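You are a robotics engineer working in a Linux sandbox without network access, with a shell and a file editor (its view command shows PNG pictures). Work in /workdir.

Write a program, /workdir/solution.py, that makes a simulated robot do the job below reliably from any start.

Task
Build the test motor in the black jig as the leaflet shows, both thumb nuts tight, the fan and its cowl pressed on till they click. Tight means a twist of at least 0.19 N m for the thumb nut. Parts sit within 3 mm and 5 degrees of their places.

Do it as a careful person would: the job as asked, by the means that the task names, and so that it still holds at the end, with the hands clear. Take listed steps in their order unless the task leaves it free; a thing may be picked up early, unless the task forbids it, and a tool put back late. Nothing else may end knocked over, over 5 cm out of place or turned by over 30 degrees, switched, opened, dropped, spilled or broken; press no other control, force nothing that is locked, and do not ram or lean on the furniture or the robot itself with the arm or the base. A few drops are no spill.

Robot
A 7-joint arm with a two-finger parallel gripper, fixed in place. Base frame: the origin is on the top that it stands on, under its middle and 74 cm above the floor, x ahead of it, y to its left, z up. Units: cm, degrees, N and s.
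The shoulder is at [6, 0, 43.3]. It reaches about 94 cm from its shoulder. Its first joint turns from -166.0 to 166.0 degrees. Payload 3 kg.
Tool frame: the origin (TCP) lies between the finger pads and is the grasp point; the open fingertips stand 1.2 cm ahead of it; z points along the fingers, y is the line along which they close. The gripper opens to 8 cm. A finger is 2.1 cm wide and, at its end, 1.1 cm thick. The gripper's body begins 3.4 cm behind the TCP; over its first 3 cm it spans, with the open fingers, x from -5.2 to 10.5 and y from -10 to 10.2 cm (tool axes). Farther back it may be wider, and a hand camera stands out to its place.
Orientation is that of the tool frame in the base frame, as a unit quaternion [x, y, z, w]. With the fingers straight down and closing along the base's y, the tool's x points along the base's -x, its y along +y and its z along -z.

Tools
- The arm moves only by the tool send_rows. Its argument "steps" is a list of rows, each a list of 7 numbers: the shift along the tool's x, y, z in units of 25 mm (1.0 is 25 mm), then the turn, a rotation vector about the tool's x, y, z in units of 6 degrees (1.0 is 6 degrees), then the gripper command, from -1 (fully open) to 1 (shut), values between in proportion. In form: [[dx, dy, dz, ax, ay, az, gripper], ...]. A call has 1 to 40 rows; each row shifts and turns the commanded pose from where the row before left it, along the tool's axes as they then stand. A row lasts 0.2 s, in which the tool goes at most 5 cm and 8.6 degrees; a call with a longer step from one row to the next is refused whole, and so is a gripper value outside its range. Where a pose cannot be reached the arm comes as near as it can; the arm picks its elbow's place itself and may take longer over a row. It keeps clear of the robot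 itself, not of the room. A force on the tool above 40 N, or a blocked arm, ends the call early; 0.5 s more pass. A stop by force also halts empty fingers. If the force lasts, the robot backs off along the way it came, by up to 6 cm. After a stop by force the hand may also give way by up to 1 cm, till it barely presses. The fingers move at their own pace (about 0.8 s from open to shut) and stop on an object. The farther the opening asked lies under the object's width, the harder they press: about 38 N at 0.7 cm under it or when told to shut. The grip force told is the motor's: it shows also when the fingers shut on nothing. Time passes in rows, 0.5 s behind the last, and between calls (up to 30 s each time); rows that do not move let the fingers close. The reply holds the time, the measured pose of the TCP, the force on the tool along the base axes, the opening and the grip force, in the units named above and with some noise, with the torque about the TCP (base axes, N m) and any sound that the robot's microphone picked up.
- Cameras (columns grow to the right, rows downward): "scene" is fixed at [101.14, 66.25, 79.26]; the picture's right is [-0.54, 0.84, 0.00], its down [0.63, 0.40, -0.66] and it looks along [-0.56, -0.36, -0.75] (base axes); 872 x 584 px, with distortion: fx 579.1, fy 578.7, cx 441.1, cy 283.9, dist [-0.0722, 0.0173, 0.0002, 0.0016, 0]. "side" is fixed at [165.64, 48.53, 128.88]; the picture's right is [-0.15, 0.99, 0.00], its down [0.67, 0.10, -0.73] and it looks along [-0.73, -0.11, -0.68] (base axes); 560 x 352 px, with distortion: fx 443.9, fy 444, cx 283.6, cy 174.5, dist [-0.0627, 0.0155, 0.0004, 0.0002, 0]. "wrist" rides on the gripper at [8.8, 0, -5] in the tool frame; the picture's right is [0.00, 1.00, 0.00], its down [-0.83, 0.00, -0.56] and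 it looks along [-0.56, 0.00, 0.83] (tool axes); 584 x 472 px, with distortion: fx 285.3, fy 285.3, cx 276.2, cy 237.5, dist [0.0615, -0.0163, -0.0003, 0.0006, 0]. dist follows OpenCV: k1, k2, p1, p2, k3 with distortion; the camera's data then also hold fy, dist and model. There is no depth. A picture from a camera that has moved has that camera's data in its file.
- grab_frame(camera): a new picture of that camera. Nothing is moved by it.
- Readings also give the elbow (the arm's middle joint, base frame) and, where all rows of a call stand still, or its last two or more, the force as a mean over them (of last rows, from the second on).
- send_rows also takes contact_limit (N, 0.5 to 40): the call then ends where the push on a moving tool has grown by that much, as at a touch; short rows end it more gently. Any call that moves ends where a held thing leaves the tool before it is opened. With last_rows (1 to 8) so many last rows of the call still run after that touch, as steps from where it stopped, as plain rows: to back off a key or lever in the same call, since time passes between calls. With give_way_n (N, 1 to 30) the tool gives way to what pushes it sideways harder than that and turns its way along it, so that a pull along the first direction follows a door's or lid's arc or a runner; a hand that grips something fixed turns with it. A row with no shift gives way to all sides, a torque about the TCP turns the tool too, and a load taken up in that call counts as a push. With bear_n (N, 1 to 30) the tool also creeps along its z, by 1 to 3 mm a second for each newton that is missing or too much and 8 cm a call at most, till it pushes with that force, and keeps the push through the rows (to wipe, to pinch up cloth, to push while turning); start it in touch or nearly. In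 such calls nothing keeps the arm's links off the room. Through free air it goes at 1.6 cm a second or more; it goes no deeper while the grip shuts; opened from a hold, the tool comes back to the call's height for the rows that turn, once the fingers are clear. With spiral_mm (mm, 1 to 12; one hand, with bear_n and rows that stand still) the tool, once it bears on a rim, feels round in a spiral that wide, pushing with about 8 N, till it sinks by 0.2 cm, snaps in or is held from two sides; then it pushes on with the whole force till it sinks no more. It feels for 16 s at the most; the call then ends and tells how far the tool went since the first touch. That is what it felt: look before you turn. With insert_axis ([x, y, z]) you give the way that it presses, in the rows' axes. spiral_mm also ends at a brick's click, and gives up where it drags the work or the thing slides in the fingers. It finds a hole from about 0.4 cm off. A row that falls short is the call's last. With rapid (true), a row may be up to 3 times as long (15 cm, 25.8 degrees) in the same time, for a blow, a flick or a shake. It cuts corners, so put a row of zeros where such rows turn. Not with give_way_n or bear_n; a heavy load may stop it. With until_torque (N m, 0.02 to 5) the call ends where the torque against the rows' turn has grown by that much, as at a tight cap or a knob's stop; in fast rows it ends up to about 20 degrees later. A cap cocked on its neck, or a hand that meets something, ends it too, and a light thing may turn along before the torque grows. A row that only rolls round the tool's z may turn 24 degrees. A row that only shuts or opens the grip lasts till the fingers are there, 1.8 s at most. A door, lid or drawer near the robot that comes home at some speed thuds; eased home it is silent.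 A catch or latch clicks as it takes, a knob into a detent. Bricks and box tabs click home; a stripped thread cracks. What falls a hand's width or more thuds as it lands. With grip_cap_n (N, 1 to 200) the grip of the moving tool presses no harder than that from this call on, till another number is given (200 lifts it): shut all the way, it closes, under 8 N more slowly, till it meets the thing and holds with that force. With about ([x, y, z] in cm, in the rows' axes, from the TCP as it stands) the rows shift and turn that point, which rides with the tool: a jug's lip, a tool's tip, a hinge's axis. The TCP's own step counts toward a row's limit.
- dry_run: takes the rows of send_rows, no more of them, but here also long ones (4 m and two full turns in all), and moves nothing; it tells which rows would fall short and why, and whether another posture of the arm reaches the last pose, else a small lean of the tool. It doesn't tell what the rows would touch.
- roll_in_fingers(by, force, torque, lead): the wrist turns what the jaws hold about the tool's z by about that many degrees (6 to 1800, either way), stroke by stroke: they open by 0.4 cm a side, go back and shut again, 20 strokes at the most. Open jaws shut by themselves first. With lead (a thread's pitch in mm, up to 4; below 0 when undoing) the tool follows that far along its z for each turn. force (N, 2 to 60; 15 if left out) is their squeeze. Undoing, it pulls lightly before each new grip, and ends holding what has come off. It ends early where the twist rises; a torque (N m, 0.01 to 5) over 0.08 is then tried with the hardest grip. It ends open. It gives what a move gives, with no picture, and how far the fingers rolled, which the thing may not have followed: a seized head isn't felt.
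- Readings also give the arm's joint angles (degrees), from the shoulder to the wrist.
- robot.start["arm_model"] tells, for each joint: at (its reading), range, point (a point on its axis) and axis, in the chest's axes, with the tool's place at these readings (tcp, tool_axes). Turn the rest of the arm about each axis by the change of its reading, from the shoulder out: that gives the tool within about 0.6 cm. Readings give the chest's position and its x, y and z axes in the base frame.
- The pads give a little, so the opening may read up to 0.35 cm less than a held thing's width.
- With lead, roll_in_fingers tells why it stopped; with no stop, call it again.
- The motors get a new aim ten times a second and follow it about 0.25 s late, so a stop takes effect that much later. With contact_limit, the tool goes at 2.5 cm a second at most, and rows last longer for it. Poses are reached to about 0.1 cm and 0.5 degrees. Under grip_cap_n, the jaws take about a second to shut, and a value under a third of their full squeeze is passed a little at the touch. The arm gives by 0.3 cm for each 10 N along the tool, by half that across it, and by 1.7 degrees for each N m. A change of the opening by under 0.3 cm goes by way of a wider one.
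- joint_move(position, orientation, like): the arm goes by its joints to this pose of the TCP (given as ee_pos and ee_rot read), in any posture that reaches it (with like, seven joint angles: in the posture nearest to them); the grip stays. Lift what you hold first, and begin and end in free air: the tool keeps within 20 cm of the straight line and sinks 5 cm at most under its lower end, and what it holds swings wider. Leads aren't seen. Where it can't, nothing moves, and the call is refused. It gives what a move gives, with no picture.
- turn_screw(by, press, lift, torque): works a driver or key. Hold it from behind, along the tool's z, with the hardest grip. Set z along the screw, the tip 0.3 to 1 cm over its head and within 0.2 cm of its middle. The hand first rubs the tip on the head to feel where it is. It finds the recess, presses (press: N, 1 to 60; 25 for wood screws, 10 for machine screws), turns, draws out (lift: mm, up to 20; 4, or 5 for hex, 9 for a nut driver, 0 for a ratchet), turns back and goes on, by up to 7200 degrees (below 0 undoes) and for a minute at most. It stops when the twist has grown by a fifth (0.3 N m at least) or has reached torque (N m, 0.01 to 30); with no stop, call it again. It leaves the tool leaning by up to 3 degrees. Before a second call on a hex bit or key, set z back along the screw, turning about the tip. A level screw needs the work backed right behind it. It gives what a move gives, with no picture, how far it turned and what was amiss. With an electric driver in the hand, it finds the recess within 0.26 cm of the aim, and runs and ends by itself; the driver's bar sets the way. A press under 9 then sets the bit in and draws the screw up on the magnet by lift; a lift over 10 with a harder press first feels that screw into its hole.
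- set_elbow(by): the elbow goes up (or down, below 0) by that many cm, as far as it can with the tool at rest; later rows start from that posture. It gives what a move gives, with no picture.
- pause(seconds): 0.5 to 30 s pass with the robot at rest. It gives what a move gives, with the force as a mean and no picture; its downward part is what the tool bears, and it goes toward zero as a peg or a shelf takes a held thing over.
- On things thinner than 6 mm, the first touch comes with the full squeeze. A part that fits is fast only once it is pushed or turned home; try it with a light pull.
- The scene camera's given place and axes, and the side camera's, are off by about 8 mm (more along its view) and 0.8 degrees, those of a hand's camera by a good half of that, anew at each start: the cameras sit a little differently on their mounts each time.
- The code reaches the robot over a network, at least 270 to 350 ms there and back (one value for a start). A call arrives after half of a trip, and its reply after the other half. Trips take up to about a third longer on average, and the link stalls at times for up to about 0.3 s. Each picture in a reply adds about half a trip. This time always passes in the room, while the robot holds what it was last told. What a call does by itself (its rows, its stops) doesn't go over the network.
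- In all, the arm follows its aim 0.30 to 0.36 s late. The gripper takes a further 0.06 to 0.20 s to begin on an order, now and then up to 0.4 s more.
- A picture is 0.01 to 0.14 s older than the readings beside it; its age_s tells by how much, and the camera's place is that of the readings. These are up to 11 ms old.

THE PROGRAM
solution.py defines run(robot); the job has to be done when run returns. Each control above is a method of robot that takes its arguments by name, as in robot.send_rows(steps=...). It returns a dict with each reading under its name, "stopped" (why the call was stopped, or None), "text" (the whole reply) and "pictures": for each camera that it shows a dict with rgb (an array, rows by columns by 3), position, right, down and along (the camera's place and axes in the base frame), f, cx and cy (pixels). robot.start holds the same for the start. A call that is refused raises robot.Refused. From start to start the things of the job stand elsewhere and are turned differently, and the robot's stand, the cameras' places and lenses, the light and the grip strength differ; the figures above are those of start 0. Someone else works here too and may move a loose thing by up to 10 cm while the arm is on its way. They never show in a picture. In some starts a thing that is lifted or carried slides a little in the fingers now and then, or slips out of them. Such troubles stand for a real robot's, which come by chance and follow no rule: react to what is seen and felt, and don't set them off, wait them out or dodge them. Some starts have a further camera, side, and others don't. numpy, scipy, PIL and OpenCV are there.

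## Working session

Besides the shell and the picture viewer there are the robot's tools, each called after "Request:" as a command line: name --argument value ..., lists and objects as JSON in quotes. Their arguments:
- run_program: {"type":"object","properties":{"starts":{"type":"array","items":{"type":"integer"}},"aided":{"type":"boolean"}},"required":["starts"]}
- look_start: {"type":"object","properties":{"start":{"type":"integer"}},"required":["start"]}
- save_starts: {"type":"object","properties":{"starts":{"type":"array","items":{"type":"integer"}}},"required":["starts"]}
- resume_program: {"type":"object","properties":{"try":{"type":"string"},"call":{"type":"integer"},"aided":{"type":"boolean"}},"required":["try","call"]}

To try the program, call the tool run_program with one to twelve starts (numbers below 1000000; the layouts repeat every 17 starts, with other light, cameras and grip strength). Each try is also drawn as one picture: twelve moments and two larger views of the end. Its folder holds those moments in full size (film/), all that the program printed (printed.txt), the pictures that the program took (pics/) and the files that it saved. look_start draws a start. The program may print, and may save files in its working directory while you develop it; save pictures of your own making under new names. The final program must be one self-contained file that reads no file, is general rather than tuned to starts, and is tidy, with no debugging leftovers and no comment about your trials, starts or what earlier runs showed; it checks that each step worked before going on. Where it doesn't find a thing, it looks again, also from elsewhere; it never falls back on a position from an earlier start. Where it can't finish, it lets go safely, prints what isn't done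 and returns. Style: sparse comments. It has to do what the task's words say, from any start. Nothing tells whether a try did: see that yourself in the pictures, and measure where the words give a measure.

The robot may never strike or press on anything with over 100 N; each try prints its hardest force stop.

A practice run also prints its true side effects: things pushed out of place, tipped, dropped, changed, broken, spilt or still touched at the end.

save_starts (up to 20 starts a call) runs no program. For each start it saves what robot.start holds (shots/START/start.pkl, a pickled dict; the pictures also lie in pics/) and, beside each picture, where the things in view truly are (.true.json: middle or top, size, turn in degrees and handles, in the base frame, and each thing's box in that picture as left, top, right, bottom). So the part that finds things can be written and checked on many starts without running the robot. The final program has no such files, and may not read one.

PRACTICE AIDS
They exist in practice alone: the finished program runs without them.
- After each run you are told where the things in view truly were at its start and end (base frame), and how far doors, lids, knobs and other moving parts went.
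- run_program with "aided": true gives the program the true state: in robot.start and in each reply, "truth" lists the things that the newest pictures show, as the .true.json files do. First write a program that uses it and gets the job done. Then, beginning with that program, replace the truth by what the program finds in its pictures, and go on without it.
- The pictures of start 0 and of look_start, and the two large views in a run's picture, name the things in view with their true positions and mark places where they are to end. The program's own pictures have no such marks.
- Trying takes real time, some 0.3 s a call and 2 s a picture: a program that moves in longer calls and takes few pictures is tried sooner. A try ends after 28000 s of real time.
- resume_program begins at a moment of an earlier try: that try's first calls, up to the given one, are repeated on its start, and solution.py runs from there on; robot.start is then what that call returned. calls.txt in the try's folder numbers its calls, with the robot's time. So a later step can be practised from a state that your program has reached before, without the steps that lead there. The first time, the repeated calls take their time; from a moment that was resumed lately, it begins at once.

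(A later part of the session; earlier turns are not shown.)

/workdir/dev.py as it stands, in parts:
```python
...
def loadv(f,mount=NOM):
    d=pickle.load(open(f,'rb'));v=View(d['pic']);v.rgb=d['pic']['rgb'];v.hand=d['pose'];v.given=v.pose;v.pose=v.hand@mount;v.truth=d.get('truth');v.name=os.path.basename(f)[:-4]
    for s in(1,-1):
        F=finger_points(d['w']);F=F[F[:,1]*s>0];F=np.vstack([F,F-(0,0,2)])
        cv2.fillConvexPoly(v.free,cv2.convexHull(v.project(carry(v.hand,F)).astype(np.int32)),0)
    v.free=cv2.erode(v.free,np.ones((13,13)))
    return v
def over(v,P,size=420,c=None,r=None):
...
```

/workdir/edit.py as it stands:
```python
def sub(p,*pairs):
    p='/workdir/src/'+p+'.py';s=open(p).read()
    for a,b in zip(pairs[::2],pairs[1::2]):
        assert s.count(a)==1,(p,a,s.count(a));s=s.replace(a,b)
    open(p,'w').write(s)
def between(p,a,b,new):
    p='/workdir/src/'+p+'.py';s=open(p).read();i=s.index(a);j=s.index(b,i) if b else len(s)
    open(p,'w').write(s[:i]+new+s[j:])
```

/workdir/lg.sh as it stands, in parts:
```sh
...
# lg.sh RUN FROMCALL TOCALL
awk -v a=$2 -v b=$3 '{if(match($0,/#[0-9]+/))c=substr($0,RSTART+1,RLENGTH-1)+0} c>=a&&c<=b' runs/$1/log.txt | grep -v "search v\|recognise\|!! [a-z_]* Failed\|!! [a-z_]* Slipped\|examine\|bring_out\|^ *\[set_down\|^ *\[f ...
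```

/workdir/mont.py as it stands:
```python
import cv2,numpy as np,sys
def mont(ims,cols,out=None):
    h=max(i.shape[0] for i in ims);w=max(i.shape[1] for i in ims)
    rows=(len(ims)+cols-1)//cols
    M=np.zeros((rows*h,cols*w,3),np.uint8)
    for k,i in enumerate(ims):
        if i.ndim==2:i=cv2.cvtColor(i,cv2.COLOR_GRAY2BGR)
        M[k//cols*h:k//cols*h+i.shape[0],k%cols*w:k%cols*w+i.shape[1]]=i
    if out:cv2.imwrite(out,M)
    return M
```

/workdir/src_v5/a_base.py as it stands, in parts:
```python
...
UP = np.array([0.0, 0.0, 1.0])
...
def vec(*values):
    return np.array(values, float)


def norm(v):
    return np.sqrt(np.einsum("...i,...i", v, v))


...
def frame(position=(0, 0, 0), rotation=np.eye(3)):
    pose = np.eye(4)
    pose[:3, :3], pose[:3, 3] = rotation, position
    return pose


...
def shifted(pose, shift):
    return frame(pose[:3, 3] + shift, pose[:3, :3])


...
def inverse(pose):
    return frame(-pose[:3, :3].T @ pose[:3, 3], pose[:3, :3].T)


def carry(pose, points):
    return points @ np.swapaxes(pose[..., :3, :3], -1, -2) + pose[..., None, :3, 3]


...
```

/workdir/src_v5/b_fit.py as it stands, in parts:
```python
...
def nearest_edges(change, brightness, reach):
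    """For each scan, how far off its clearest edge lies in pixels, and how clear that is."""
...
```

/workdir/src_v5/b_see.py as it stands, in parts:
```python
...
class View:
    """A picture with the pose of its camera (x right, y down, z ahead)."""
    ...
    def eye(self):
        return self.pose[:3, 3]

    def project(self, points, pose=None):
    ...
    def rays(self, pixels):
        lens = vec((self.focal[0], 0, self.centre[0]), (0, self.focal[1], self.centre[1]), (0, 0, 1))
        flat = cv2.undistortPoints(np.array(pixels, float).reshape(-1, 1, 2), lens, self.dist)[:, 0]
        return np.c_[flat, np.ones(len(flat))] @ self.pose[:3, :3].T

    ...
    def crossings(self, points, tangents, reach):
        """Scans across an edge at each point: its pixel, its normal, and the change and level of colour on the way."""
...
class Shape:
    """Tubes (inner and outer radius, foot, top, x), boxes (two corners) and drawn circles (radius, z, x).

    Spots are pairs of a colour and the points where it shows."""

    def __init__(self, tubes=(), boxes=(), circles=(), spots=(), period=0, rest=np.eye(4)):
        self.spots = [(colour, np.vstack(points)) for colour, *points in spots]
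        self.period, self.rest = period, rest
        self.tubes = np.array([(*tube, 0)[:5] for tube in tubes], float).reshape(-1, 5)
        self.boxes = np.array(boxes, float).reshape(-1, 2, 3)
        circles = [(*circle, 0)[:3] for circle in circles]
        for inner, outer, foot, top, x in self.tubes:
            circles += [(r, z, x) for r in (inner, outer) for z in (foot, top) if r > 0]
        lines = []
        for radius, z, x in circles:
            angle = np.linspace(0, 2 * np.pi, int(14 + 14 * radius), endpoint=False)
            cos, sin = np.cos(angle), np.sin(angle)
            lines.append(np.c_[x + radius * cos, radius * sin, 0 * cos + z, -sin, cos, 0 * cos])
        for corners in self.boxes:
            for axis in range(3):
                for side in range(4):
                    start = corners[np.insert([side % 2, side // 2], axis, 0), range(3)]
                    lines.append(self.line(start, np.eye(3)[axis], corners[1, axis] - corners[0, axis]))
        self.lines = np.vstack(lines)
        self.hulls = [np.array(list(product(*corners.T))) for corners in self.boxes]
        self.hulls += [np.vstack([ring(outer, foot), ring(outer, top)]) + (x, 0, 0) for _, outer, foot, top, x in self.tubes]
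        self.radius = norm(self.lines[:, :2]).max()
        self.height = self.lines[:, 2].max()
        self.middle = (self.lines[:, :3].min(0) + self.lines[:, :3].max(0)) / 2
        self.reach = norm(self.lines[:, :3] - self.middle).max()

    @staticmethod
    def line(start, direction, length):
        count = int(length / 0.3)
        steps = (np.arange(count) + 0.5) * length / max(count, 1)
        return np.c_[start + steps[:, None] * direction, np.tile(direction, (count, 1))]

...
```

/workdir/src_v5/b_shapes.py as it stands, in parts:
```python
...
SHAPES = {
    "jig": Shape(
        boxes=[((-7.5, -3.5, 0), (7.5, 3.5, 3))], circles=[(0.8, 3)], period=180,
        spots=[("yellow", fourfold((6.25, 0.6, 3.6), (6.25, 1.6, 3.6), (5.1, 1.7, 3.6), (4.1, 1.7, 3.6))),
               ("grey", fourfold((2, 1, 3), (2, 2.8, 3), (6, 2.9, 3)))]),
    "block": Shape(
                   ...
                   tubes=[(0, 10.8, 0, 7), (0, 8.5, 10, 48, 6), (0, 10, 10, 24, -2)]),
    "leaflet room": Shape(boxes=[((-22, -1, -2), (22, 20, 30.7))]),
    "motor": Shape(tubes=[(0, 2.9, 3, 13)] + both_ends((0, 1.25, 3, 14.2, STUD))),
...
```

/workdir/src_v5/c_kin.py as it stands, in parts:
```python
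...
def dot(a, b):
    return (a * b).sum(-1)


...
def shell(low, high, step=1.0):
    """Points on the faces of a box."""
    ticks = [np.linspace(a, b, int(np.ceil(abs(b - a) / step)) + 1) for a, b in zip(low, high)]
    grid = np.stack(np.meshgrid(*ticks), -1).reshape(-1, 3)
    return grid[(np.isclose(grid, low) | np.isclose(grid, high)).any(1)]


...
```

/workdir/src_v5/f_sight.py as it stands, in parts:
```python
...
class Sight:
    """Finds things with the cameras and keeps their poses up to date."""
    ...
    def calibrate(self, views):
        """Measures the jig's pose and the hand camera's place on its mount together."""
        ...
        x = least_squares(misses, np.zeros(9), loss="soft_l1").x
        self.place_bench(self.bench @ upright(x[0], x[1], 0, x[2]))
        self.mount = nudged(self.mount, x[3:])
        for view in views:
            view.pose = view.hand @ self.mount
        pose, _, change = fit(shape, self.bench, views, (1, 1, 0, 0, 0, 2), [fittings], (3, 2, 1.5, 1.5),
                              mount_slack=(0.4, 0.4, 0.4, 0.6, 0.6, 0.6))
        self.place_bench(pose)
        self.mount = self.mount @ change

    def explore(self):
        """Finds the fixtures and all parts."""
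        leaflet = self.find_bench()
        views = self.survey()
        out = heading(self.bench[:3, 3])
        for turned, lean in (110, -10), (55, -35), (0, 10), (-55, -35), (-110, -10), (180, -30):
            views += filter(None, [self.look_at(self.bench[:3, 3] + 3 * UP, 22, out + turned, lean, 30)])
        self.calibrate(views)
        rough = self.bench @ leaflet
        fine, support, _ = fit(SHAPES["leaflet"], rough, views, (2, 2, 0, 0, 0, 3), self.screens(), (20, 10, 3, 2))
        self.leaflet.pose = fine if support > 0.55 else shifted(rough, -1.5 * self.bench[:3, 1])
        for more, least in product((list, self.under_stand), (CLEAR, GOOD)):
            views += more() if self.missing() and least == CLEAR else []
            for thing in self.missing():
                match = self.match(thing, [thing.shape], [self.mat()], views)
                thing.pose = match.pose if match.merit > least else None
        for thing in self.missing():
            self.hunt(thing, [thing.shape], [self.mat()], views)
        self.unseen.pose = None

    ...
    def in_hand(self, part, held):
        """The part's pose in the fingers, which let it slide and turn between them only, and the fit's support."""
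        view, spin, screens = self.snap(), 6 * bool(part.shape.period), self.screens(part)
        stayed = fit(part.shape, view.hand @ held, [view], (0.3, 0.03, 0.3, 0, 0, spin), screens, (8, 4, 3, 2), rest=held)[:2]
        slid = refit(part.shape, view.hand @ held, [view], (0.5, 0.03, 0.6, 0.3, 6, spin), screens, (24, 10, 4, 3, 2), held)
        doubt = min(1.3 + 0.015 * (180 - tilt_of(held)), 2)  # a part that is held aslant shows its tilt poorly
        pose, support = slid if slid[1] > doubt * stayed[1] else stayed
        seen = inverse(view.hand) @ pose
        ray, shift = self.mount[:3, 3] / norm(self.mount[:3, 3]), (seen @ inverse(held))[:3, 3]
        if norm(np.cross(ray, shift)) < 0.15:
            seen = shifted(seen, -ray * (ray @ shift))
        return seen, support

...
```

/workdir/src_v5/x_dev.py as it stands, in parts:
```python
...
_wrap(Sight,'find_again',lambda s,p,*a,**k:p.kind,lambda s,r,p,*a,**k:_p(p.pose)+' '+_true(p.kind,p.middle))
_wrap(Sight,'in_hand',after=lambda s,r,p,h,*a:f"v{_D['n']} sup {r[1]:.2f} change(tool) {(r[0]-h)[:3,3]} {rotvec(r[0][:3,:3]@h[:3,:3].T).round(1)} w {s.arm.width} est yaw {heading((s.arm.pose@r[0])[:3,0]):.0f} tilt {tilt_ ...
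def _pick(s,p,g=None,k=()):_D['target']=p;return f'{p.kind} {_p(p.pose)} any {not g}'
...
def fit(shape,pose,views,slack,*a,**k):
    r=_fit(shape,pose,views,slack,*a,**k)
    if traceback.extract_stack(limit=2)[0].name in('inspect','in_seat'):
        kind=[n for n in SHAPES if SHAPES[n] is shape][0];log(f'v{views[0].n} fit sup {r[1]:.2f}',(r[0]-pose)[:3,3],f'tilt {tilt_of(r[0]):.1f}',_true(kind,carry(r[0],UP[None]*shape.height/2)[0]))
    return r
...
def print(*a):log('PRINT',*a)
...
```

```bash
cd /workdir; for d in runs/02[689]* runs/03[04]*; do awk '/\[mount\] #.* rear shield/{p=1;s=""} p{s=s"\n"$0} p&&/insert False/{f=1} p&&/insert True|!! mount/{if(f)print FILENAME s;p=0;f=0}' $d/log.txt; done | sed 's/change(tool)//; s/foot \[[^]]*\]//; s/ stopped in row/ row/; s/the tool went since the first touch//' | cut -c1-170; sed -n '/"rear shield": Shape/,/"nut"/p' src/b_shapes.py
```

```text
runs/026_start34/log.txt
[mount] #315 rear shield  1207s real
 in_hand v78 sup 0.58  [-0.04  0.02 -0.04] [ 0.1 -0.6  0. ] w 5.61 est yaw 45 tilt 1 true-est [0.22 0.23 0.04]  tilt 0 yaw -134.0
 #322 674s send_rows 4 [39.46 31.15 13.75] F [0.  0.3 0.5] w 5.61 row 8: 
 #323 676s send_rows 7 [39.58 31.23 13.61] F [0.3 0.  1.2] w 5.61 row 3: 
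 insert False height 2.15 off [0.11 0.13]
 in_hand v79 sup 0.56  [-0.01  0.    0.01] [ 0.  -0.7 -0.1] w 5.61 est yaw 45 tilt 1 true-est [ 0.23  0.17 -0.01]  tilt 0 yaw -135.0
 #330 687s send_rows 4 [39.5  31.24 13.71] F [ 0.6 -0.5 -1. ] w 5.61 row 8: 
 #331 689s send_rows 7 [39.5  31.25 13.71] F [0.1 0.4 0.5] w 5.61 row 3: 
 #332 696s send_rows 8 4 [39.18 31.02 11.47] F [0.1 0.1 1.4] w 5.61 row 3: it sank and bears again, or is held from two sides : [-0.26, -0.23, -2.2]
 #333 698s send_rows 4 [39.18 31.02 11.47] F [-0.1  0.1  0.6] w 5.61 row 3: 
 in_hand v80 sup 0.54  [-0.04  0.    0.01] [ 0.  -1.6  0.1] w 5.61 est yaw 45 tilt 2 true-est [0.31 0.04 0.01]  tilt 0 yaw -135.0
 insert True height 0.00 off [-0.29 -0.08]
runs/026_start39/log.txt
[mount] #530 rear shield  1973s real
 in_hand v171 sup 0.58  [0.   0.08 0.03] [-0.1 -0.6 -0.1] w 5.62 est yaw -135 tilt 1 true-est [ 0.05 -0.12  0.11]  tilt 0 yaw -135.0
 #537 1240s send_rows 4 [38.09 32.34 12.6 ] F [-0.1  2.5 -1.8] w 5.62 row 13: 
 #538 1242s send_rows 7 [38.1  32.36 12.58] F [0.  0.2 0.6] w 5.62 row 3: 
 insert False height 1.05 off [-0.08 -0.08]
 in_hand v172 sup 0.55  [-0.01  0.01  0.01] [-0.1 -0.6 -0.1] w 5.62 est yaw -135 tilt 1 true-est [ 0.09 -0.09  0.09]  tilt 0 yaw -135.0
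 #545 1256s send_rows 4 [38.12 32.39 11.45] F [0.7 0.9 0.9] w 5.62 row 16: 
 insert True height -0.09 off [-0.07 -0.05]
runs/026_start45/log.txt
[mount] #337 rear shield  1278s real
 in_hand v92 sup 0.50  [-0.    0.04  0.01] [-0.  -0.4  0.2] w 5.62 est yaw -45 tilt 0 true-est [ 0.14 -0.19 -0.01]  tilt 0 yaw -45.0
 #344 736s send_rows 4 [ 39.61 -17.11  13.84] F [-0.1 -0.7  1. ] w 5.62 row 7: 
 #345 737s send_rows 7 [ 39.6  -17.1   13.84] F [0.7 0.1 1.2] w 5.62 row 3: 
 insert False height 2.33 off [-0.02 -0.03]
 in_hand v93 sup 0.52  [-0.01  0.    0.  ] [-0.  -0.4 -0. ] w 5.62 est yaw -45 tilt 0 true-est [ 0.16 -0.16 -0.02]  tilt 0 yaw -45.0
 #352 748s send_rows 4 [ 39.57 -17.02  13.64] F [-0.6  1.2  1.3] w 5.62 row 7: 
 #353 750s send_rows 7 [ 39.57 -17.    13.63] F [-0.3  0.9  0.4] w 5.62 row 3: 
 #354 755s send_rows 8 4 [ 39.53 -16.8   11.58] F [-0.2  0.4  1.3] w 5.62 row 3: it sank and bears again, or is held from two sides : [-0.09, 0.12, -2.13]
 #355 756s send_rows 4 [ 39.54 -16.8   11.58] F [0.3 0.7 0.3] w 5.62 row 2: 
 in_hand v94 sup 0.48  [-0.02  0.    0.  ] [-0.  -0.9 -0.2] w 5.62 est yaw -45 tilt 1 true-est [ 0.04 -0.23 -0.06]  tilt 0 yaw -45.0
 insert True height 0.06 off [-0.08  0.27]
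runs/029_start70/log.txt
[mount] #230 rear shield  582s real
 in_hand v62 sup 0.38  [0.02 0.05 0.16] [-0.  0.  0.] w 5.64 est yaw -180 tilt 0 true-est [ 0.07 -0.11  0.04]  tilt 0 yaw 0.0
 #237 513s send_rows 4 [50.27 -3.98 13.96] F [ 0.2 -1.   0.2] w 5.64 row 7: 
 #238 516s send_rows 7 [50.09 -4.07 12.69] F [-1.   0.1  0.4] w 5.64 row 9: 
 insert False height 1.03 off [ 0.01 -0.08]
 in_hand v63 sup 0.40  [-0.    0.01 -0.  ] [ 0.  -0.  -0.1] w 5.64 est yaw -180 tilt 0 true-est [ 0.04 -0.07 -0.02]  tilt 0 yaw 0.0
 #245 529s send_rows 4 [50.09 -4.04 13.79] F [-0.2  1.3  0.6] w 5.64 row 8: 
 #246 530s send_rows 7 [50.09 -4.04 13.79] F [-0.9  0.7  0.2] w 5.64 row 3: 
 #247 534s send_rows 8 4 [50.04 -4.09 12.64] F [-1.1 -0.6  0.1] w 5.64 row 3: it sank and bears again, or is held from two sides : [-0.05, 0.01, -1.14]
 #248 536s send_rows 4 [50.06 -4.09 12.64] F [-0.2  0.3  0.5] w 5.64 row 3: 
 insert False height 0.98 off [-0.02 -0.09]
 in_hand v64 sup 0.40  [-0.  0. -0.] [-0.   0.   0.1] w 5.64 est yaw -180 tilt 0 true-est [ 0.14 -0.06 -0.02]  tilt 0 yaw 0.0
 #255 551s send_rows 4 [50.   -4.13 12.62] F [-0.8 -0.3 -0.5] w 5.64 row 13: 
 #256 552s send_rows 7 [50.   -4.13 12.62] F [ 0.2 -0.2 -0.2] w 5.64 row 3: 
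 #257 558s send_rows 8 4 [49.9  -3.93 11.58] F [-0.2  0.2 -0.1] w 5.64 row 3: it sank and bears again, or is held from two sides : [-0.19, 0.08, -1.01]
 #258 559s send_rows 4 [49.91 -3.94 11.58] F [-0.2  0.7  0.3] w 5.64 row 2: 
 in_hand v65 sup 0.46  [-0.   -0.01 -0.  ] [-0.   0.   0.1] w 5.64 est yaw -180 tilt 0 true-est [ 0.12 -0.12  0.07]  tilt 0 yaw 0.0
 insert True height -0.08 off [-0.17  0.06]
runs/029_start72/log.txt
[mount] #240 rear shield  637s real
 in_hand v69 sup 0.43  [-0.04 -0.01 -0.08] [-0.   0.  -0.2] w 5.62 est yaw 46 tilt 0 true-est [-0.05  0.01  0.  ]  tilt 0 yaw -134.0
 #247 530s send_rows 4 [31.16 25.5  12.53] F [1.  0.1 0.9] w 5.62 row 12: 
 #248 532s send_rows 7 [31.16 25.5  12.53] F [ 0.1 -0.6 -0.1] w 5.62 row 3: 
 insert False height 1.11 off [0.07 0.05]
 in_hand v70 sup 0.44  [-0.  0. -0.] [-0. -0.  0.] w 5.62 est yaw 45 tilt 0 true-est [-0.02  0.03 -0.02]  tilt 0 yaw -135.0
 #255 546s send_rows 4 [30.99 25.53 11.41] F [-0.3 -0.7  1.3] w 5.62 row 16: 
 insert True height -0.01 off [-0.1   0.08]
runs/029_start79/log.txt
[mount] #305 rear shield  842s real
 in_hand v79 sup 0.53  [-0.01 -0.02 -0.03] [-0.  -0.   0.1] w 5.65 est yaw -45 tilt 0 true-est [ 0.12 -0.06  0.05]  tilt 0 yaw -45.0
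 #312 700s send_rows 4 [ 39.58 -16.98  12.63] F [-0.8  0.2  0.1] w 5.65 row 12: 
 #313 702s send_rows 7 [ 39.59 -16.98  12.63] F [-0.3  0.2  0.9] w 5.65 row 3: 
 insert False height 1.16 off [-0.09  0.01]
 in_hand v80 sup 0.50  [-0. -0. -0.] [-0.  -0.   0.1] w 5.65 est yaw -45 tilt 0 true-est [ 0.02 -0.08 -0.02]  tilt 0 yaw -45.0
 #320 714s send_rows 4 [ 39.63 -16.89  13.69] F [ 0.4  0.  -0.8] w 5.65 row 8: 
 #321 716s send_rows 7 [ 39.6  -17.    12.48] F [ 0.3 -0.1  0.8] w 5.65 row 7: 
 #322 721s send_rows 8 4 [ 39.55 -16.84  11.4 ] F [0.4 0.3 1.1] w 5.65 row 3: it sank and bears again, or is held from two sides : [-0.09, 0.07, -1.01]
 #323 722s send_rows 4 [ 39.55 -16.84  11.4 ] F [ 0.9 -1.   0.2] w 5.65 row 2: 
 in_hand v81 sup 0.45  [0.   0.01 0.  ] [ 0.   0.  -0.1] w 5.65 est yaw -45 tilt 0 true-est [ 0.05 -0.14  0.07]  tilt 0 yaw -45.0
 insert True height -0.07 off [-0.13  0.15]
runs/030_start100/log.txt
[mount] #219 rear shield  444s real
 in_hand v62 sup 0.37  [0.02 0.01 0.04] [ 0.  -0.   0.5] w 5.6 est yaw 44 tilt 0 true-est [0.06 0.06 0.02]  tilt 1 yaw -135.0
 #226 448s send_rows 4 [39.67 31.02 12.63] F [-0.1 -0.3 -0.9] w 5.6 row 12: 
 #227 450s send_rows 7 [39.67 31.02 12.63] F [0.1 0.1 0.7] w 5.6 row 3: 
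 insert False height 1.09 off [-0.02 -0.13]
 in_hand v63 sup 0.40  [0. 0. 0.] [-0.  -0.  -0.1] w 5.6 est yaw 45 tilt 0 true-est [ 0.04  0.05 -0.02]  tilt 1 yaw -135.0
 #234 463s send_rows 4 [39.78 31.16 13.64] F [-1.5 -0.6  0.4] w 5.6 row 8: 
 #235 465s send_rows 7 [39.7  31.16 12.53] F [ 0.3 -0.8  0.6] w 5.6 row 8: 
 #236 472s send_rows 8 4 [39.64 31.1  11.63] F [-0.1  0.5  0.2] w 5.6 row 3: it sank and bears again, or is held from two sides : [-0.08, -0.13, -1.0]
 #237 473s send_rows 4 [39.64 31.1  11.63] F [-0.3  0.3  1.1] w 5.6 row 3: 
 in_hand v64 sup 0.40  [-0.    0.01 -0.  ] [-0.  0. -0.] w 5.6 est yaw 45 tilt 0 true-est [-0.01  0.   -0.09]  tilt 0 yaw -135.0
 insert True height 0.09 off [-0.06 -0.05]
runs/030_start85/log.txt
[mount] #353 rear shield  809s real
 in_hand v89 sup 0.56  [-0.    0.07  0.01] [-0.  -0.   0.4] w 5.61 est yaw 45 tilt 0 true-est [ 0.24  0.07 -0.01]  tilt 0 yaw -135.0
 #361 766s send_rows 4 [39.63 31.1  13.67] F [-1.1 -0.3 -0.2] w 5.61 row 7: 
 #362 767s send_rows 7 [39.54 31.08 13.55] F [ 0. -1. -1.] w 5.61 row 3: 
 insert False height 2.04 off [-0.11 -0.06]
 in_hand v90 sup 0.55  [-0.  0. -0.] [-0.  0. -0.] w 5.61 est yaw 45 tilt 0 true-est [ 0.2   0.01 -0.02]  tilt 0 yaw -135.0
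 #369 779s send_rows 4 [39.65 31.08 13.67] F [-1.3  0.3 -1. ] w 5.61 row 7: 
 #370 781s send_rows 7 [39.56 31.08 12.43] F [-0.1  0.   0.3] w 5.61 row 7: 
 #371 787s send_rows 8 4 [39.43 30.87 11.55] F [ 0.1  0.2 -0.6] w 5.61 row 3: it sank and bears again, or is held from two sides : [-0.19, -0.11, -1.0]
 #372 789s send_rows 4 [39.43 30.88 11.55] F [0.3 0.3 0.2] w 5.61 row 3: 
 in_hand v91 sup 0.57  [-0.  0. -0.] [-0.  0.  0.] w 5.61 est yaw 45 tilt 0 true-est [ 0.12  0.18 -0.04]  tilt 0 yaw -135.0
 insert True height 0.04 off [-0.22 -0.26]
runs/030_start87/log.txt
[mount] #244 rear shield  542s real
 in_hand v64 sup 0.44  [-0.    0.08 -0.01] [-0.  -0.  -0.1] w 5.6 est yaw -180 tilt 0 true-est [-0.06 -0.02 -0.03]  tilt 0 yaw 1.0
 #251 527s send_rows 4 [50.08 -4.17 12.67] F [ 0.1  0.3 -0.3] w 5.6 row 12: 
 #252 528s send_rows 7 [50.08 -4.17 12.67] F [-0.3  1.1  1.1] w 5.6 row 3: 
 insert False height 1.18 off [ 0.03 -0.02]
 in_hand v65 sup 0.44  [0.   0.01 0.  ] [-0.  -0.  -0.1] w 5.6 est yaw -180 tilt 0 true-est [-0.05 -0.15 -0.02]  tilt 0 yaw 1.0
 #259 542s send_rows 4 [50.01 -4.09 12.5 ] F [-0.4  0.4 -0.4] w 5.6 row 13: 
 #260 543s send_rows 7 [50.01 -4.1  12.5 ] F [-0.4  2.8  1.1] w 5.6 row 3: 
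 #261 548s send_rows 8 4 [50.13 -4.05 11.49] F [0.1 0.9 0.5] w 5.6 row 3: it sank and bears again, or is held from two sides : [0.05, 0.06, -1.0]
 #262 549s send_rows 4 [50.13 -4.05 11.49] F [0.3 0.4 0.3] w 5.6 row 2: 
 in_hand v66 sup 0.38  [-0.   -0.01 -0.  ] [0.  0.  0.1] w 5.6 est yaw -180 tilt 0 true-est [-0.14 -0.14 -0.  ]  tilt 0 yaw 1.0
 insert True height -0.00 off [0.08 0.11]
runs/030_start90/log.txt
[mount] #311 rear shield  732s real
 in_hand v79 sup 0.51  [0.01 0.03 0.01] [-0.  0. -0.] w 5.63 est yaw 45 tilt 0 true-est [ 0.08  0.1  -0.01]  tilt 0 yaw 45.0
 #319 654s send_rows 4 [38.18 32.57 13.68] F [ 0.3  0.7 -1.2] w 5.63 row 8: 
 #320 656s send_rows 7 [38.23 32.5  12.63] F [-1.  -0.3 -0.1] w 5.63 row 7: 
 insert False height 1.12 off [-0.04 -0.08]
 in_hand v80 sup 0.44  [-0.  0. -0.] [ 0. -0.  0.] w 5.63 est yaw 45 tilt 0 true-est [ 0.16  0.11 -0.02]  tilt 0 yaw 45.0
 #327 668s send_rows 4 [38.2  32.66 13.59] F [ 0.3 -0.4 -0.1] w 5.63 row 8: 
 #328 670s send_rows 7 [38.26 32.54 13.71] F [-0.1  0.  -1.1] w 5.63 row 3: 
 #329 675s send_rows 8 4 [38.14 32.41 11.55] F [0.5 0.3 1.4] w 5.63 row 3: it sank and bears again, or is held from two sides : [-0.05, -0.2, -1.02]
 #330 676s send_rows 4 [38.14 32.41 11.55] F [0.6 0.5 0.4] w 5.63 row 3: 
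 in_hand v81 sup 0.52  [-0.    0.   -0.01] [-0.  -0.  -0.2] w 5.63 est yaw 45 tilt 0 true-est [ 0.09  0.07 -0.04]  tilt 0 yaw 45.0
 insert True height 0.04 off [-0.13 -0.16]
runs/030_start91/log.txt
[mount] #360 rear shield  755s real
 in_hand v94 sup 0.51  [-0.04 -0.1  -0.07] [-0.  0. -0.] w 5.65 est yaw -0 tilt 0 true-est [-0.01  0.1  -0.09]  tilt 0 yaw 0.0
 #367 775s send_rows 4 [44.83 -1.   13.62] F [ 0.4 -0.1  0.7] w 5.65 row 7: 
 #368 777s send_rows 7 [44.86 -0.97 13.62] F [ 0.5 -0.4 -0.7] w 5.65 row 3: 
 insert False height 2.19 off [-0.07  0.03]
 in_hand v95 sup 0.50  [-0.   -0.01 -0.  ] [ 0.  -0.   0.1] w 5.65 est yaw -0 tilt 0 true-est [-0.07  0.11 -0.02]  tilt 0 yaw 0.0
 #375 790s send_rows 4 [44.97 -1.05 11.56] F [0.8 0.1 1. ] w 5.65 row 16: 
 insert True height 0.14 off [ 0.04 -0.06]
runs/030_start93/log.txt
[mount] #305 rear shield  686s real
 in_hand v82 sup 0.47  [0.03 0.1  0.03] [-0.  0.  0.] w 5.63 est yaw -180 tilt 0 true-est [ 0.05 -0.13  0.01]  tilt 0 yaw -180.0
 #313 670s send_rows 4 [50.    6.   12.18] F [ 2.8  0.8 -1.9] w 5.63 row 14: 
 #314 671s send_rows 7 [49.94  5.82 11.96] F [ 1.  -0.3 -1. ] w 5.63 row 3: 
 insert False height 0.43 off [-0.07 -0.1 ]
 in_hand v83 sup 0.50  [ 0.06  0.01 -0.02] [-0.   2.5 -0.1] w 5.63 est yaw -180 tilt 3 true-est [ 0.05 -0.14 -0.04]  tilt 3 yaw -180.0
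 #321 686s send_rows 4 [50.12  5.88 11.57] F [ 0.1 -0.6  0.6] w 5.63 row 16: 
 insert True height 0.06 off [ 0.12 -0.03]
runs/034_start114/log.txt
[mount] #324 rear shield  1009s real
 in_hand v86 sup 0.46  [-0.01  0.03 -0.02] [ 0. -0. -0.] w 5.66 est yaw -180 tilt 0 true-est [ 0.14 -0.04 -0.04]  tilt 0 yaw 0.0
 #331 722s send_rows 4 [49.95 25.99 13.47] F [-0.8  0.1  0.4] w 5.66 row 8: 
 #332 724s send_rows 7 [50.13 26.04 13.44] F [-0.4 -0.3 -0.3] w 5.66 row 3: 
 insert False height 1.96 off [0.09 0.06]
 in_hand v87 sup 0.44  [0. 0. 0.] [ 0. -0. -0.] w 5.66 est yaw -180 tilt 0 true-est [ 0.15 -0.01 -0.02]  tilt 0 yaw 0.0
 #339 737s send_rows 4 [50.11 26.01 12.44] F [0.1 0.5 0.1] w 5.66 row 13: 
 #340 738s send_rows 7 [50.11 26.01 12.44] F [-0.2 -1.   1.4] w 5.66 row 3: 
 #341 744s send_rows 8 4 [49.87 26.02 11.49] F [-0.8 -0.4  0.5] w 5.66 row 3: it sank and bears again, or is held from two sides : [-0.19, 0.06, -1.0]
 #342 745s send_rows 4 [49.9  26.04 11.49] F [-0.6  0.   0.6] w 5.66 row 3: 
 in_hand v88 sup 0.47  [-0.  0. -0.] [ 0. -0. -0.] w 5.66 est yaw -180 tilt 0 true-est [ 0.12  0.04 -0.01]  tilt 0 yaw 0.0
 insert True height 0.01 off [-0.14  0.07]
runs/034_start116/log.txt
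[mount] #330 rear shield  932s real
 in_hand v89 sup 0.52  [-0.02  0.12 -0.05] [0.  0.  0.1] w 5.65 est yaw -0 tilt 0 true-est [ 0.02 -0.12 -0.07]  tilt 0 yaw -180.0
 #338 726s send_rows 4 [50.03 25.89 13.69] F [-0.6  0.6 -0.3] w 5.64 row 7: 
 #339 728s send_rows 7 [50.07 25.84 13.08] F [ 0.6  1.3 -0.4] w 5.64 row 6: 
 insert False height 1.63 off [ 0.04 -0.04]
 in_hand v90 sup 0.50  [0.35 0.   0.01] [ 0.2 12.  -2.2] w 5.64 est yaw 2 tilt 12 true-est [ 0.22 -0.11 -0.1 ]  tilt 12 yaw -178.0
 !! mount Failed the rear shield slid in the fingers
runs/034_start120/log.txt
[mount] #271 rear shield  798s real
 in_hand v72 sup 0.38  [0.01 0.08 0.01] [-0.  0. -0.] w 5.66 est yaw 0 tilt 0 true-est [ 0.03 -0.13  0.09]  tilt 0 yaw 0.0
 #279 570s send_rows 4 [50.04 16.04 13.59] F [-0.4 -0.2 -1.6] w 5.66 row 8: 
 #280 573s send_rows 7 [50.   15.87 12.1 ] F [-0.1 -0.1  0.9] w 5.66 row 10: 
 insert False height 0.59 off [-0.08 -0.  ]
 in_hand v73 sup 0.43  [ 0.13  0.02 -0.03] [-0.   5.2  0.1] w 5.66 est yaw 0 tilt 5 true-est [-0.01 -0.07  0.05]  tilt 6 yaw 0.0
 #287 586s send_rows 4 [49.91 15.95 13.56] F [-0.2 -0.1 -0.9] w 5.66 row 7: 
 #288 589s send_rows 7 [50.14 15.93 11.41] F [ 0.7  1.9 -0.3] w 5.66 row 11: 
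 insert True height -0.07 off [0.07 0.07]
runs/034_start122/log.txt
[mount] #231 rear shield  658s real
 in_hand v62 sup 0.57  [-0.01 -0.03 -0.02] [-0.   0.  -0.1] w 5.63 est yaw -0 tilt 0 true-est [0.   0.01 0.06]  tilt 0 yaw -180.0
 #238 494s send_rows 4 [50.05  4.14 13.59] F [-0.2 -0.1 -1.1] w 5.63 row 8: 
 #239 497s send_rows 7 [49.95  4.21 12.54] F [ 1.9 -0.3  0.3] w 5.63 row 8: 
 insert False height 1.06 off [-0.03  0.16]
 in_hand v63 sup 0.58  [-0. -0. -0.] [-0.  0. -0.] w 5.63 est yaw -0 tilt 0 true-est [-0.09 -0.02 -0.02]  tilt 0 yaw -180.0
 #246 512s send_rows 4 [49.95  4.03 11.56] F [0.  0.8 0. ] w 5.63 row 16: 
 insert True height 0.08 off [-0.03 -0.02]
runs/034_start94/log.txt
[mount] #246 rear shield  679s real
 in_hand v66 sup 0.40  [-0.    0.04 -0.01] [-0.   0.  -0.3] w 5.63 est yaw -179 tilt 0 true-est [ 0.19 -0.01  0.07]  tilt 0 yaw 1.0
 #253 534s send_rows 4 [50.02 -4.04 13.63] F [-0.1 -0.1 -1.3] w 5.63 row 8: 
 #254 536s send_rows 7 [50.   -4.   12.43] F [-0.3  0.8  0.7] w 5.63 row 7: 
 insert False height 0.94 off [-0.   -0.04]
 in_hand v67 sup 0.42  [-0.  0. -0.] [-0.   0.  -0.1] w 5.63 est yaw -180 tilt 0 true-est [ 0.09 -0.08  0.08]  tilt 0 yaw 1.0
 #261 551s send_rows 4 [49.96 -4.   12.55] F [0.6 0.6 0.3] w 5.63 row 12: 
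 #262 553s send_rows 7 [49.96 -4.   12.55] F [-0.4  0.3  0.5] w 5.63 row 3: 
 #263 558s send_rows 8 4 [49.91 -3.96 11.44] F [ 0.5 -0.3 -0.6] w 5.65 row 3: it sank and bears again, or is held from two sides : [-0.17, 0.06, -1.02]
 #264 559s send_rows 4 [49.92 -3.96 11.44] F [-0.5 -0.8  0.2] w 5.65 row 2: 
 in_hand v68 sup 0.48  [-0.01  0.   -0.01] [0.  0.  0.1] w 5.65 est yaw -180 tilt 0 true-est [0.08 0.02 0.04]  tilt 0 yaw 0.0
 insert True height -0.05 off [-0.08  0.  ]
    "rear shield": Shape(
        tubes=[(0.62, 2.85, 0.3, 1.3), (2.2, 2.5, 1.3, 1.6)],
        boxes=mirrored(((2.5, -1.2, 0.3), (5.7, 1.2, 1.28))), period=180,
        circles=both_ends((0.37, 1.28, STUD), (0.37, 0.28, STUD)) + [(1.3, 0), (2.35, 0)],
        spots=[("pale", ring(1.8, 1.3)), ("not pale", ring(3.8, 0.8)), ("pale", fourfold((3.5, 0.8, 1.3), (5.3, 0.8, 1.3))),
               ("smooth", ring(1.4, 1.3))]),
    "nut": Shape(
```

```bash
cd /workdir; export OMP_NUM_THREADS=1 OPENBLAS_NUM_THREADS=1; cat > t66.py <<'E'
from dev import *
out=pickle.load(open('ih.pkl','rb'));data={}
for run in dict.fromkeys(o['run'] for o in out):
    O=[o for o in out if o['run']==run and abs(o['rot'][1])<.5 and o['tilt']<3 and norm(o['ch'])<.3 and o['R'][2,2]<-.9 and o['kind']!='stator']
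    if len(O)<4:continue
    D=[pickle.load(open(f'runs/{run}/v{n:03d}.pkl','rb')) for n in range(1,17)];D=[d for d in D if d['camera']=='wrist' and d['w']>7.8]
    mount=pickle.load(open(f'runs/{run}/v{O[0]["n"]:03d}.pkl','rb'))['mount']
    pic=dict(D[0]['pic'],rgb=np.median([d['pic']['rgb'] for d in D],0).astype(np.uint8))
    data[run]=dict(pic=pic,mount=mount,x=np.mean([o['e'][0] for o in O]),z=np.mean([o['e'][2] for o in O]),y=np.mean([o['ch'][1] for o in O]),w=np.mean([d['w'] for d in D]))
pickle.dump(data,open('fing.pkl','wb'))
ims=[]
for run in list(data)[-6::2]:
    d=data[run];v=View(d['pic']);v.rgb=d['pic']['rgb'];v.pose=d['mount'];print(run,d['w'])
    for s in(1,-1):
        P=shell((-1.05,0,-.4),(1.05,1.1,1.2),3)+(0,4,0);P[:,1]*=s
        ims.append(over(v,P,500,v.project(vec(0,4.6*s,0)),55))
cv2.imwrite('v/a.png',np.vstack([np.hstack(ims[::2]),np.hstack(ims[1::2])]))
E
python3 t66.py
```

```text
034_start116 8.0
034_start118 8.010000000000002
034_start122 7.9899999999999975
```

View /workdir/v/a.png

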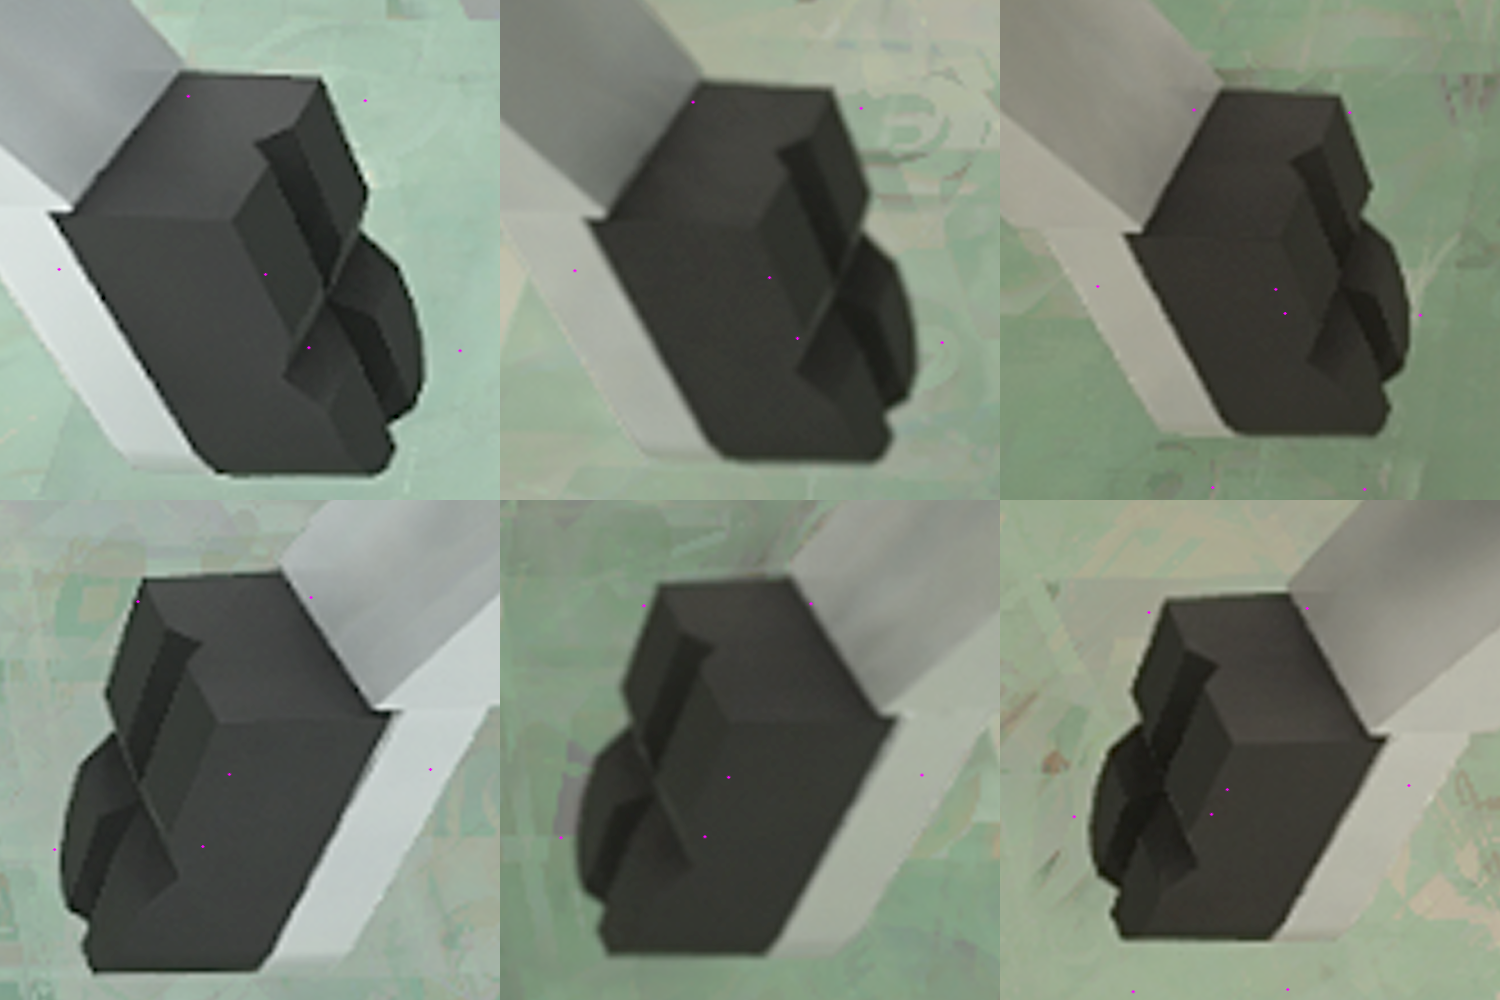

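```bash
cd /workdir; export OMP_NUM_THREADS=1 OPENBLAS_NUM_THREADS=1; cat > t67.py <<'E'
from dev import *
data=pickle.load(open('fing.pkl','rb'))
d=data['034_start116'];v=View(d['pic']);v.pose=d['mount'];c=v.project(vec(0,4.6,0));s=500/110
def back(u,axis,val):
    r=v.rays(c-(vec(*u)-250)/s)[0];return v.eye+r*(val-v.eye[axis])/r[axis]
V=np.array([back((186,71),0,1.05),back((316,78),0,1.05),back((325,86),0,1.05),back((366,186),1,4.05),back((222,475),2,1.2),back((374,475),2,1.2),back((190,446),0,-.9),back((60,226),0,1.05)])
print(V)
V=np.array([back((186,71),0,1.05),back((316,78),0,1.05),back((325,86),0,1.05),back((366,186),0,1.05),back((222,475),0,-.9),back((374,475),0,-.9),back((190,446),0,-.9),back((60,226),0,1.05),back((175,80),0,1.05),back((82,198),0,1.05)]);print(V)
E
python3 t67.py
```

```text
[[ 1.05   3.908 -1.351]
 [ 1.05   3.292 -1.336]
 [ 1.05   3.263 -1.303]
 [-0.7    4.05  -0.061]
 [ 0.514  5.228  1.2  ]
 [ 0.484  4.234  1.2  ]
 [-0.9    6.284  1.914]
 [ 1.05   4.957 -0.622]]
[[ 1.05   3.908 -1.351]
 [ 1.05   3.292 -1.336]
 [ 1.05   3.263 -1.303]
 [ 1.05   3.258 -0.856]
 [-0.9    6.17   2.159]
 [-0.9    4.983  2.136]
 [-0.9    6.284  1.914]
 [ 1.05   4.957 -0.622]
 [ 1.05   3.982 -1.312]
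 [ 1.05   4.757 -0.764]]
```

```bash
cd /workdir; export OMP_NUM_THREADS=1 OPENBLAS_NUM_THREADS=1; cat > t68.py <<'E'
from dev import *
data=pickle.load(open('fing.pkl','rb'))
S=np.array([[(-1.05,4.25,-.36),(-1.05,4.9,-.36)],[(-1.05,4.15,-.28),(-1.05,4.15,.2)],[(.5,4.3,1.2),(.5,5.15,1.2)],[(1.05,4.96,-.5),(1.05,5.0,.5)],[(-.9,5.04,-.33),(.8,4.86,-.63)]])
def shape(S):
    sh=Shape(circles=[(1,0)]);L=[]
    for a,b in np.vstack([S,S*(1,-1,1)]):
        n=int(norm(b-a)/.08);L.append(np.c_[np.linspace(a,b,n),np.tile((b-a)/norm(b-a),(n,1))])
    sh.lines=np.vstack(L);sh.seg=np.concatenate([[i]*len(l) for i,l in enumerate(L)]);return sh
V={}
for run,d in data.items():v=View(d['pic']);v.pose=d['mount'];v.rgb=d['pic']['rgb'];V[run]=v
bias=np.array([(-d['x'],d['y'],-d['z']) for d in data.values()])
for it in range(4):
    sh=shape(S);T=[];obs=[]
    for run,v in V.items():
        P,s,_=fit(sh,np.eye(4),[v],(.25,.25,.25,0,0,0),(),(12,4,2,1.5));T.append((*P[:3,3],s))
        px,nr,ch,br=v.crossings(carry(P,sh.lines[:,:3]),sh.lines[:,3:],3);o,w=nearest_edges(ch,br,3);obs.append((v,P,px+o[:,None]*nr,nr,w))
    T=np.array(T);print('it',it,'sup',T[:,3].min(),T[:,3].mean(),'sd bias',bias.std(0),'resid',(T[:,:3]-bias).std(0),'mean',(T[:,:3]-bias).mean(0))
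    S0=S.copy();m=(T[:,:3]-bias).mean(0)*(1,0,1)
    def res(x):
        Sx=x.reshape(S.shape);full=np.vstack([Sx,Sx*(1,-1,1)]);pts=np.vstack([np.linspace(a,b,(sh.seg==i).sum()) for i,(a,b) in enumerate(full)])
        return np.r_[np.concatenate([dot(v.project(carry(P,pts))-u,nr)*w for v,P,u,nr,w in obs]),(Sx-S0).ravel()*30]
    S=least_squares(res,S.ravel(),loss='soft_l1',f_scale=.3).x.reshape(S.shape)+m
print(S.round(2).tolist());print(np.c_[T,bias].round(2))
ray=vec(8.7,0,-5.1);ray/=norm(ray);perp=vec(ray[2],0,-ray[0]);print('perp',(bias@perp).std(),((T[:,:3]-bias)@perp).std(),'along',(bias@ray).std(),((T[:,:3]-bias)@ray).std())
E
python3 t68.py
```

```text
it 0 sup 0.37719297409057617 0.5049947655200958 sd bias [0.076 0.043 0.033] resid [0.058 0.015 0.039] mean [-0.2    0.01  -0.031]
it 1 sup 0.6026427149772644 0.766168143749237 sd bias [0.076 0.043 0.033] resid [0.059 0.014 0.04 ] mean [-0.001  0.009  0.002]
it 2 sup 0.719298243522644 0.8026997303962707 sd bias [0.076 0.043 0.033] resid [0.058 0.013 0.039] mean [0.    0.008 0.   ]
it 3 sup 0.7017543911933899 0.8001330208778381 sd bias [0.076 0.043 0.033] resid [0.058 0.013 0.039] mean [-0.     0.008 -0.   ]
[[[-1.24, 4.25, -0.4], [-1.25, 4.9, -0.41]], [[-1.09, 4.11, -0.31], [-1.1, 4.1, 0.17]], [[0.3, 4.3, 1.17], [0.3, 5.15, 1.18]], [[0.81, 5.01, -0.53], [0.77, 5.02, 0.47]], [[-1.1, 4.98, -0.46], [0.6, 4.97, -0.47]]]
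[[ 0.09  0.03  0.1   0.82  0.14  0.02  0.1 ]
 [ 0.05  0.05  0.06  0.82  0.17  0.02 -0.02]
 [-0.04 -0.02 -0.01  0.82 -0.   -0.01  0.01]
 [ 0.03  0.09  0.06  0.82  0.1   0.08  0.02]
 [ 0.03  0.05  0.03  0.82  0.02  0.04  0.01]
 [ 0.01  0.   -0.07  0.81 -0.09 -0.01 -0.03]
 [ 0.09  0.01  0.03  0.82  0.13  0.01  0.03]
 [ 0.05 -0.02 -0.    0.82  0.04 -0.02  0.03]
 [ 0.04 -0.02 -0.01  0.76  0.03 -0.01  0.03]
 [ 0.08 -0.02 -0.03  0.82  0.02 -0.03 -0.02]
 [ 0.07  0.04  0.02  0.82  0.04  0.02  0.  ]
 [ 0.01  0.03  0.12  0.72  0.17  0.05  0.01]
 [-0.04  0.09 -0.02  0.8  -0.13  0.07  0.02]
 [ 0.09  0.03 -0.01  0.82  0.07  0.02 -0.01]
 [-0.05 -0.09 -0.13  0.7  -0.07 -0.08 -0.08]
 [ 0.01  0.12 -0.01  0.74  0.02  0.08  0.  ]
 [ 0.02 -0.04 -0.06  0.78  0.01 -0.04 -0.02]
 [ 0.02  0.01  0.02  0.82  0.01 -0.    0.  ]
 [ 0.07  0.05  0.02  0.82  0.11  0.02 -0.04]
 [ 0.03  0.12 -0.07  0.81  0.02  0.09 -0.03]
 [ 0.04 -0.03  0.01  0.82  0.04 -0.03  0.01]
 [-0.    0.04 -0.05  0.81 -0.08  0.03 -0.03]
 [ 0.11  0.09 -0.05  0.74  0.04  0.08 -0.01]
 [-0.08 -0.02  0.02  0.81 -0.05 -0.02  0.  ]
 [ 0.08  0.04  0.06  0.82  0.08  0.03  0.02]]
perp 0.05616356458954946 0.02169594556589507 along 0.06119255204301242 0.06660366564980968
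```

```bash
cd /workdir; export OMP_NUM_THREADS=1 OPENBLAS_NUM_THREADS=1; cat > p15.py <<'E'
from edit import *
sub('b_see','''Tubes (inner and outer radius, foot, top, x), boxes (two corners) and drawn circles (radius, z, x).''','''Tubes (inner and outer radius, foot, top, x), boxes (two corners), drawn circles (radius, z, x) and strokes (two ends).''',
'circles=(), spots=(), period=0','circles=(), strokes=(), spots=(), period=0',
'''        lines = []
        for radius, z, x in circles:''','''        lines = [self.line(start, (end - start) / norm(end - start), norm(end - start), 0.1) for start, end in strokes]
        for radius, z, x in circles:''',
'''    def line(start, direction, length):
        count = int(length / 0.3)''','''    def line(start, direction, length, step=0.3):
        count = int(length / step)''')
sub('b_shapes','''    "leaflet room": Shape(''','''    "open fingertips": Shape(strokes=[vec(*ends) * (1, side, 1) for side in (-1, 1) for ends in (
        ((-1.24, 4.25, -0.4), (-1.24, 4.9, -0.41)), ((-1.1, 4.11, -0.31), (-1.1, 4.1, 0.17)), ((0.3, 4.3, 1.17), (0.3, 5.15, 1.18)),
        ((0.81, 5.01, -0.53), (0.77, 5.02, 0.47)), ((-1.1, 4.98, -0.46), (0.6, 4.97, -0.47)))]),
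    "leaflet room": Shape(''')
sub('f_sight','''        self.mount = self.mount @ change

''','''        self.mount = self.mount @ change

    def align_fingertips(self, views):
        """Swings the camera's place about the far point that the jig has fixed, till the fingertips show where they are."""
        views = [copy(view) for view in views]
        for view in views:
            view.pose, view.free = self.mount, np.ones_like(view.free)
        tips, support, _ = fit(SHAPES["open fingertips"], np.eye(4), views, (0, 0, 0, 0.8, 0.8, 0), (), (12, 4, 2, 1.5),
                               rest=inverse(self.mount @ frame(28 * UP)))
        if support > 0.4:
            self.mount = inverse(tips) @ self.mount

''','''        self.calibrate(views)
''','''        self.calibrate(views)
        self.align_fingertips(views)
''','''        seen = inverse(view.hand) @ pose
        ray, shift = self.mount[:3, 3] / norm(self.mount[:3, 3]), (seen @ inverse(held))[:3, 3]
        if norm(np.cross(ray, shift)) < 0.15:
            seen = shifted(seen, -ray * (ray @ shift))
        return seen, support''','''        seen = inverse(view.hand) @ pose
        ray, shift = self.mount[:3, 3] / norm(self.mount[:3, 3]), (seen @ inverse(held))[:3, 3]
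        unsure = ray * (ray @ shift) * (norm(np.cross(ray, shift)) < 0.15)
        return shifted(seen, -vec(unsure[0], shift[1], unsure[2])), support''')
E
python3 p15.py; cat > t69.py <<'E'
from dev import *
data=pickle.load(open('fing.pkl','rb'));R=[]
ray=vec(8.7,0,-5.1);ray/=norm(ray);perp=vec(-ray[2],0,ray[0])
for run,d in data.items():
    V=[loadv(f'runs/{run}/v{n:03d}.pkl',d['mount']) for n in range(1,19) if pickle.load(open(f'runs/{run}/v{n:03d}.pkl','rb'))['camera']=='wrist'][:16]
    class S:pass
    s=S();s.mount=d['mount'];t=time.time()
    _f=fit
    def fit(*a,**k):
        global sup
        r=_f(*a,**k);sup=r[1];return r
    Sight.align_fingertips(s,V);fit=_f
    sh=(s.mount@inverse(d['mount']))[:3,3];b=vec(-d['x'],d['y'],-d['z'])
    R.append((sup,-sh@perp,b@perp,-sh[1],b[1],time.time()-t))
R=np.array(R);print(R[:,0].min(),R[:,5].mean(),'perp',R[:,2].std(),(R[:,1]-R[:,2]).std(),(R[:,1]-R[:,2]).mean(),'y',R[:,4].std(),(R[:,3]-R[:,4]).std(),(R[:,3]-R[:,4]).mean())
E
python3 t69.py
```

```text
Traceback (most recent call last):
  File "/workdir/t69.py", line 14, in <module>
    R.append((sup,-sh@perp,b@perp,-sh[1],b[1],time.time()-t))
              ^^^
NameError: name 'sup' is not defined. Did you mean: 'sum'?
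```

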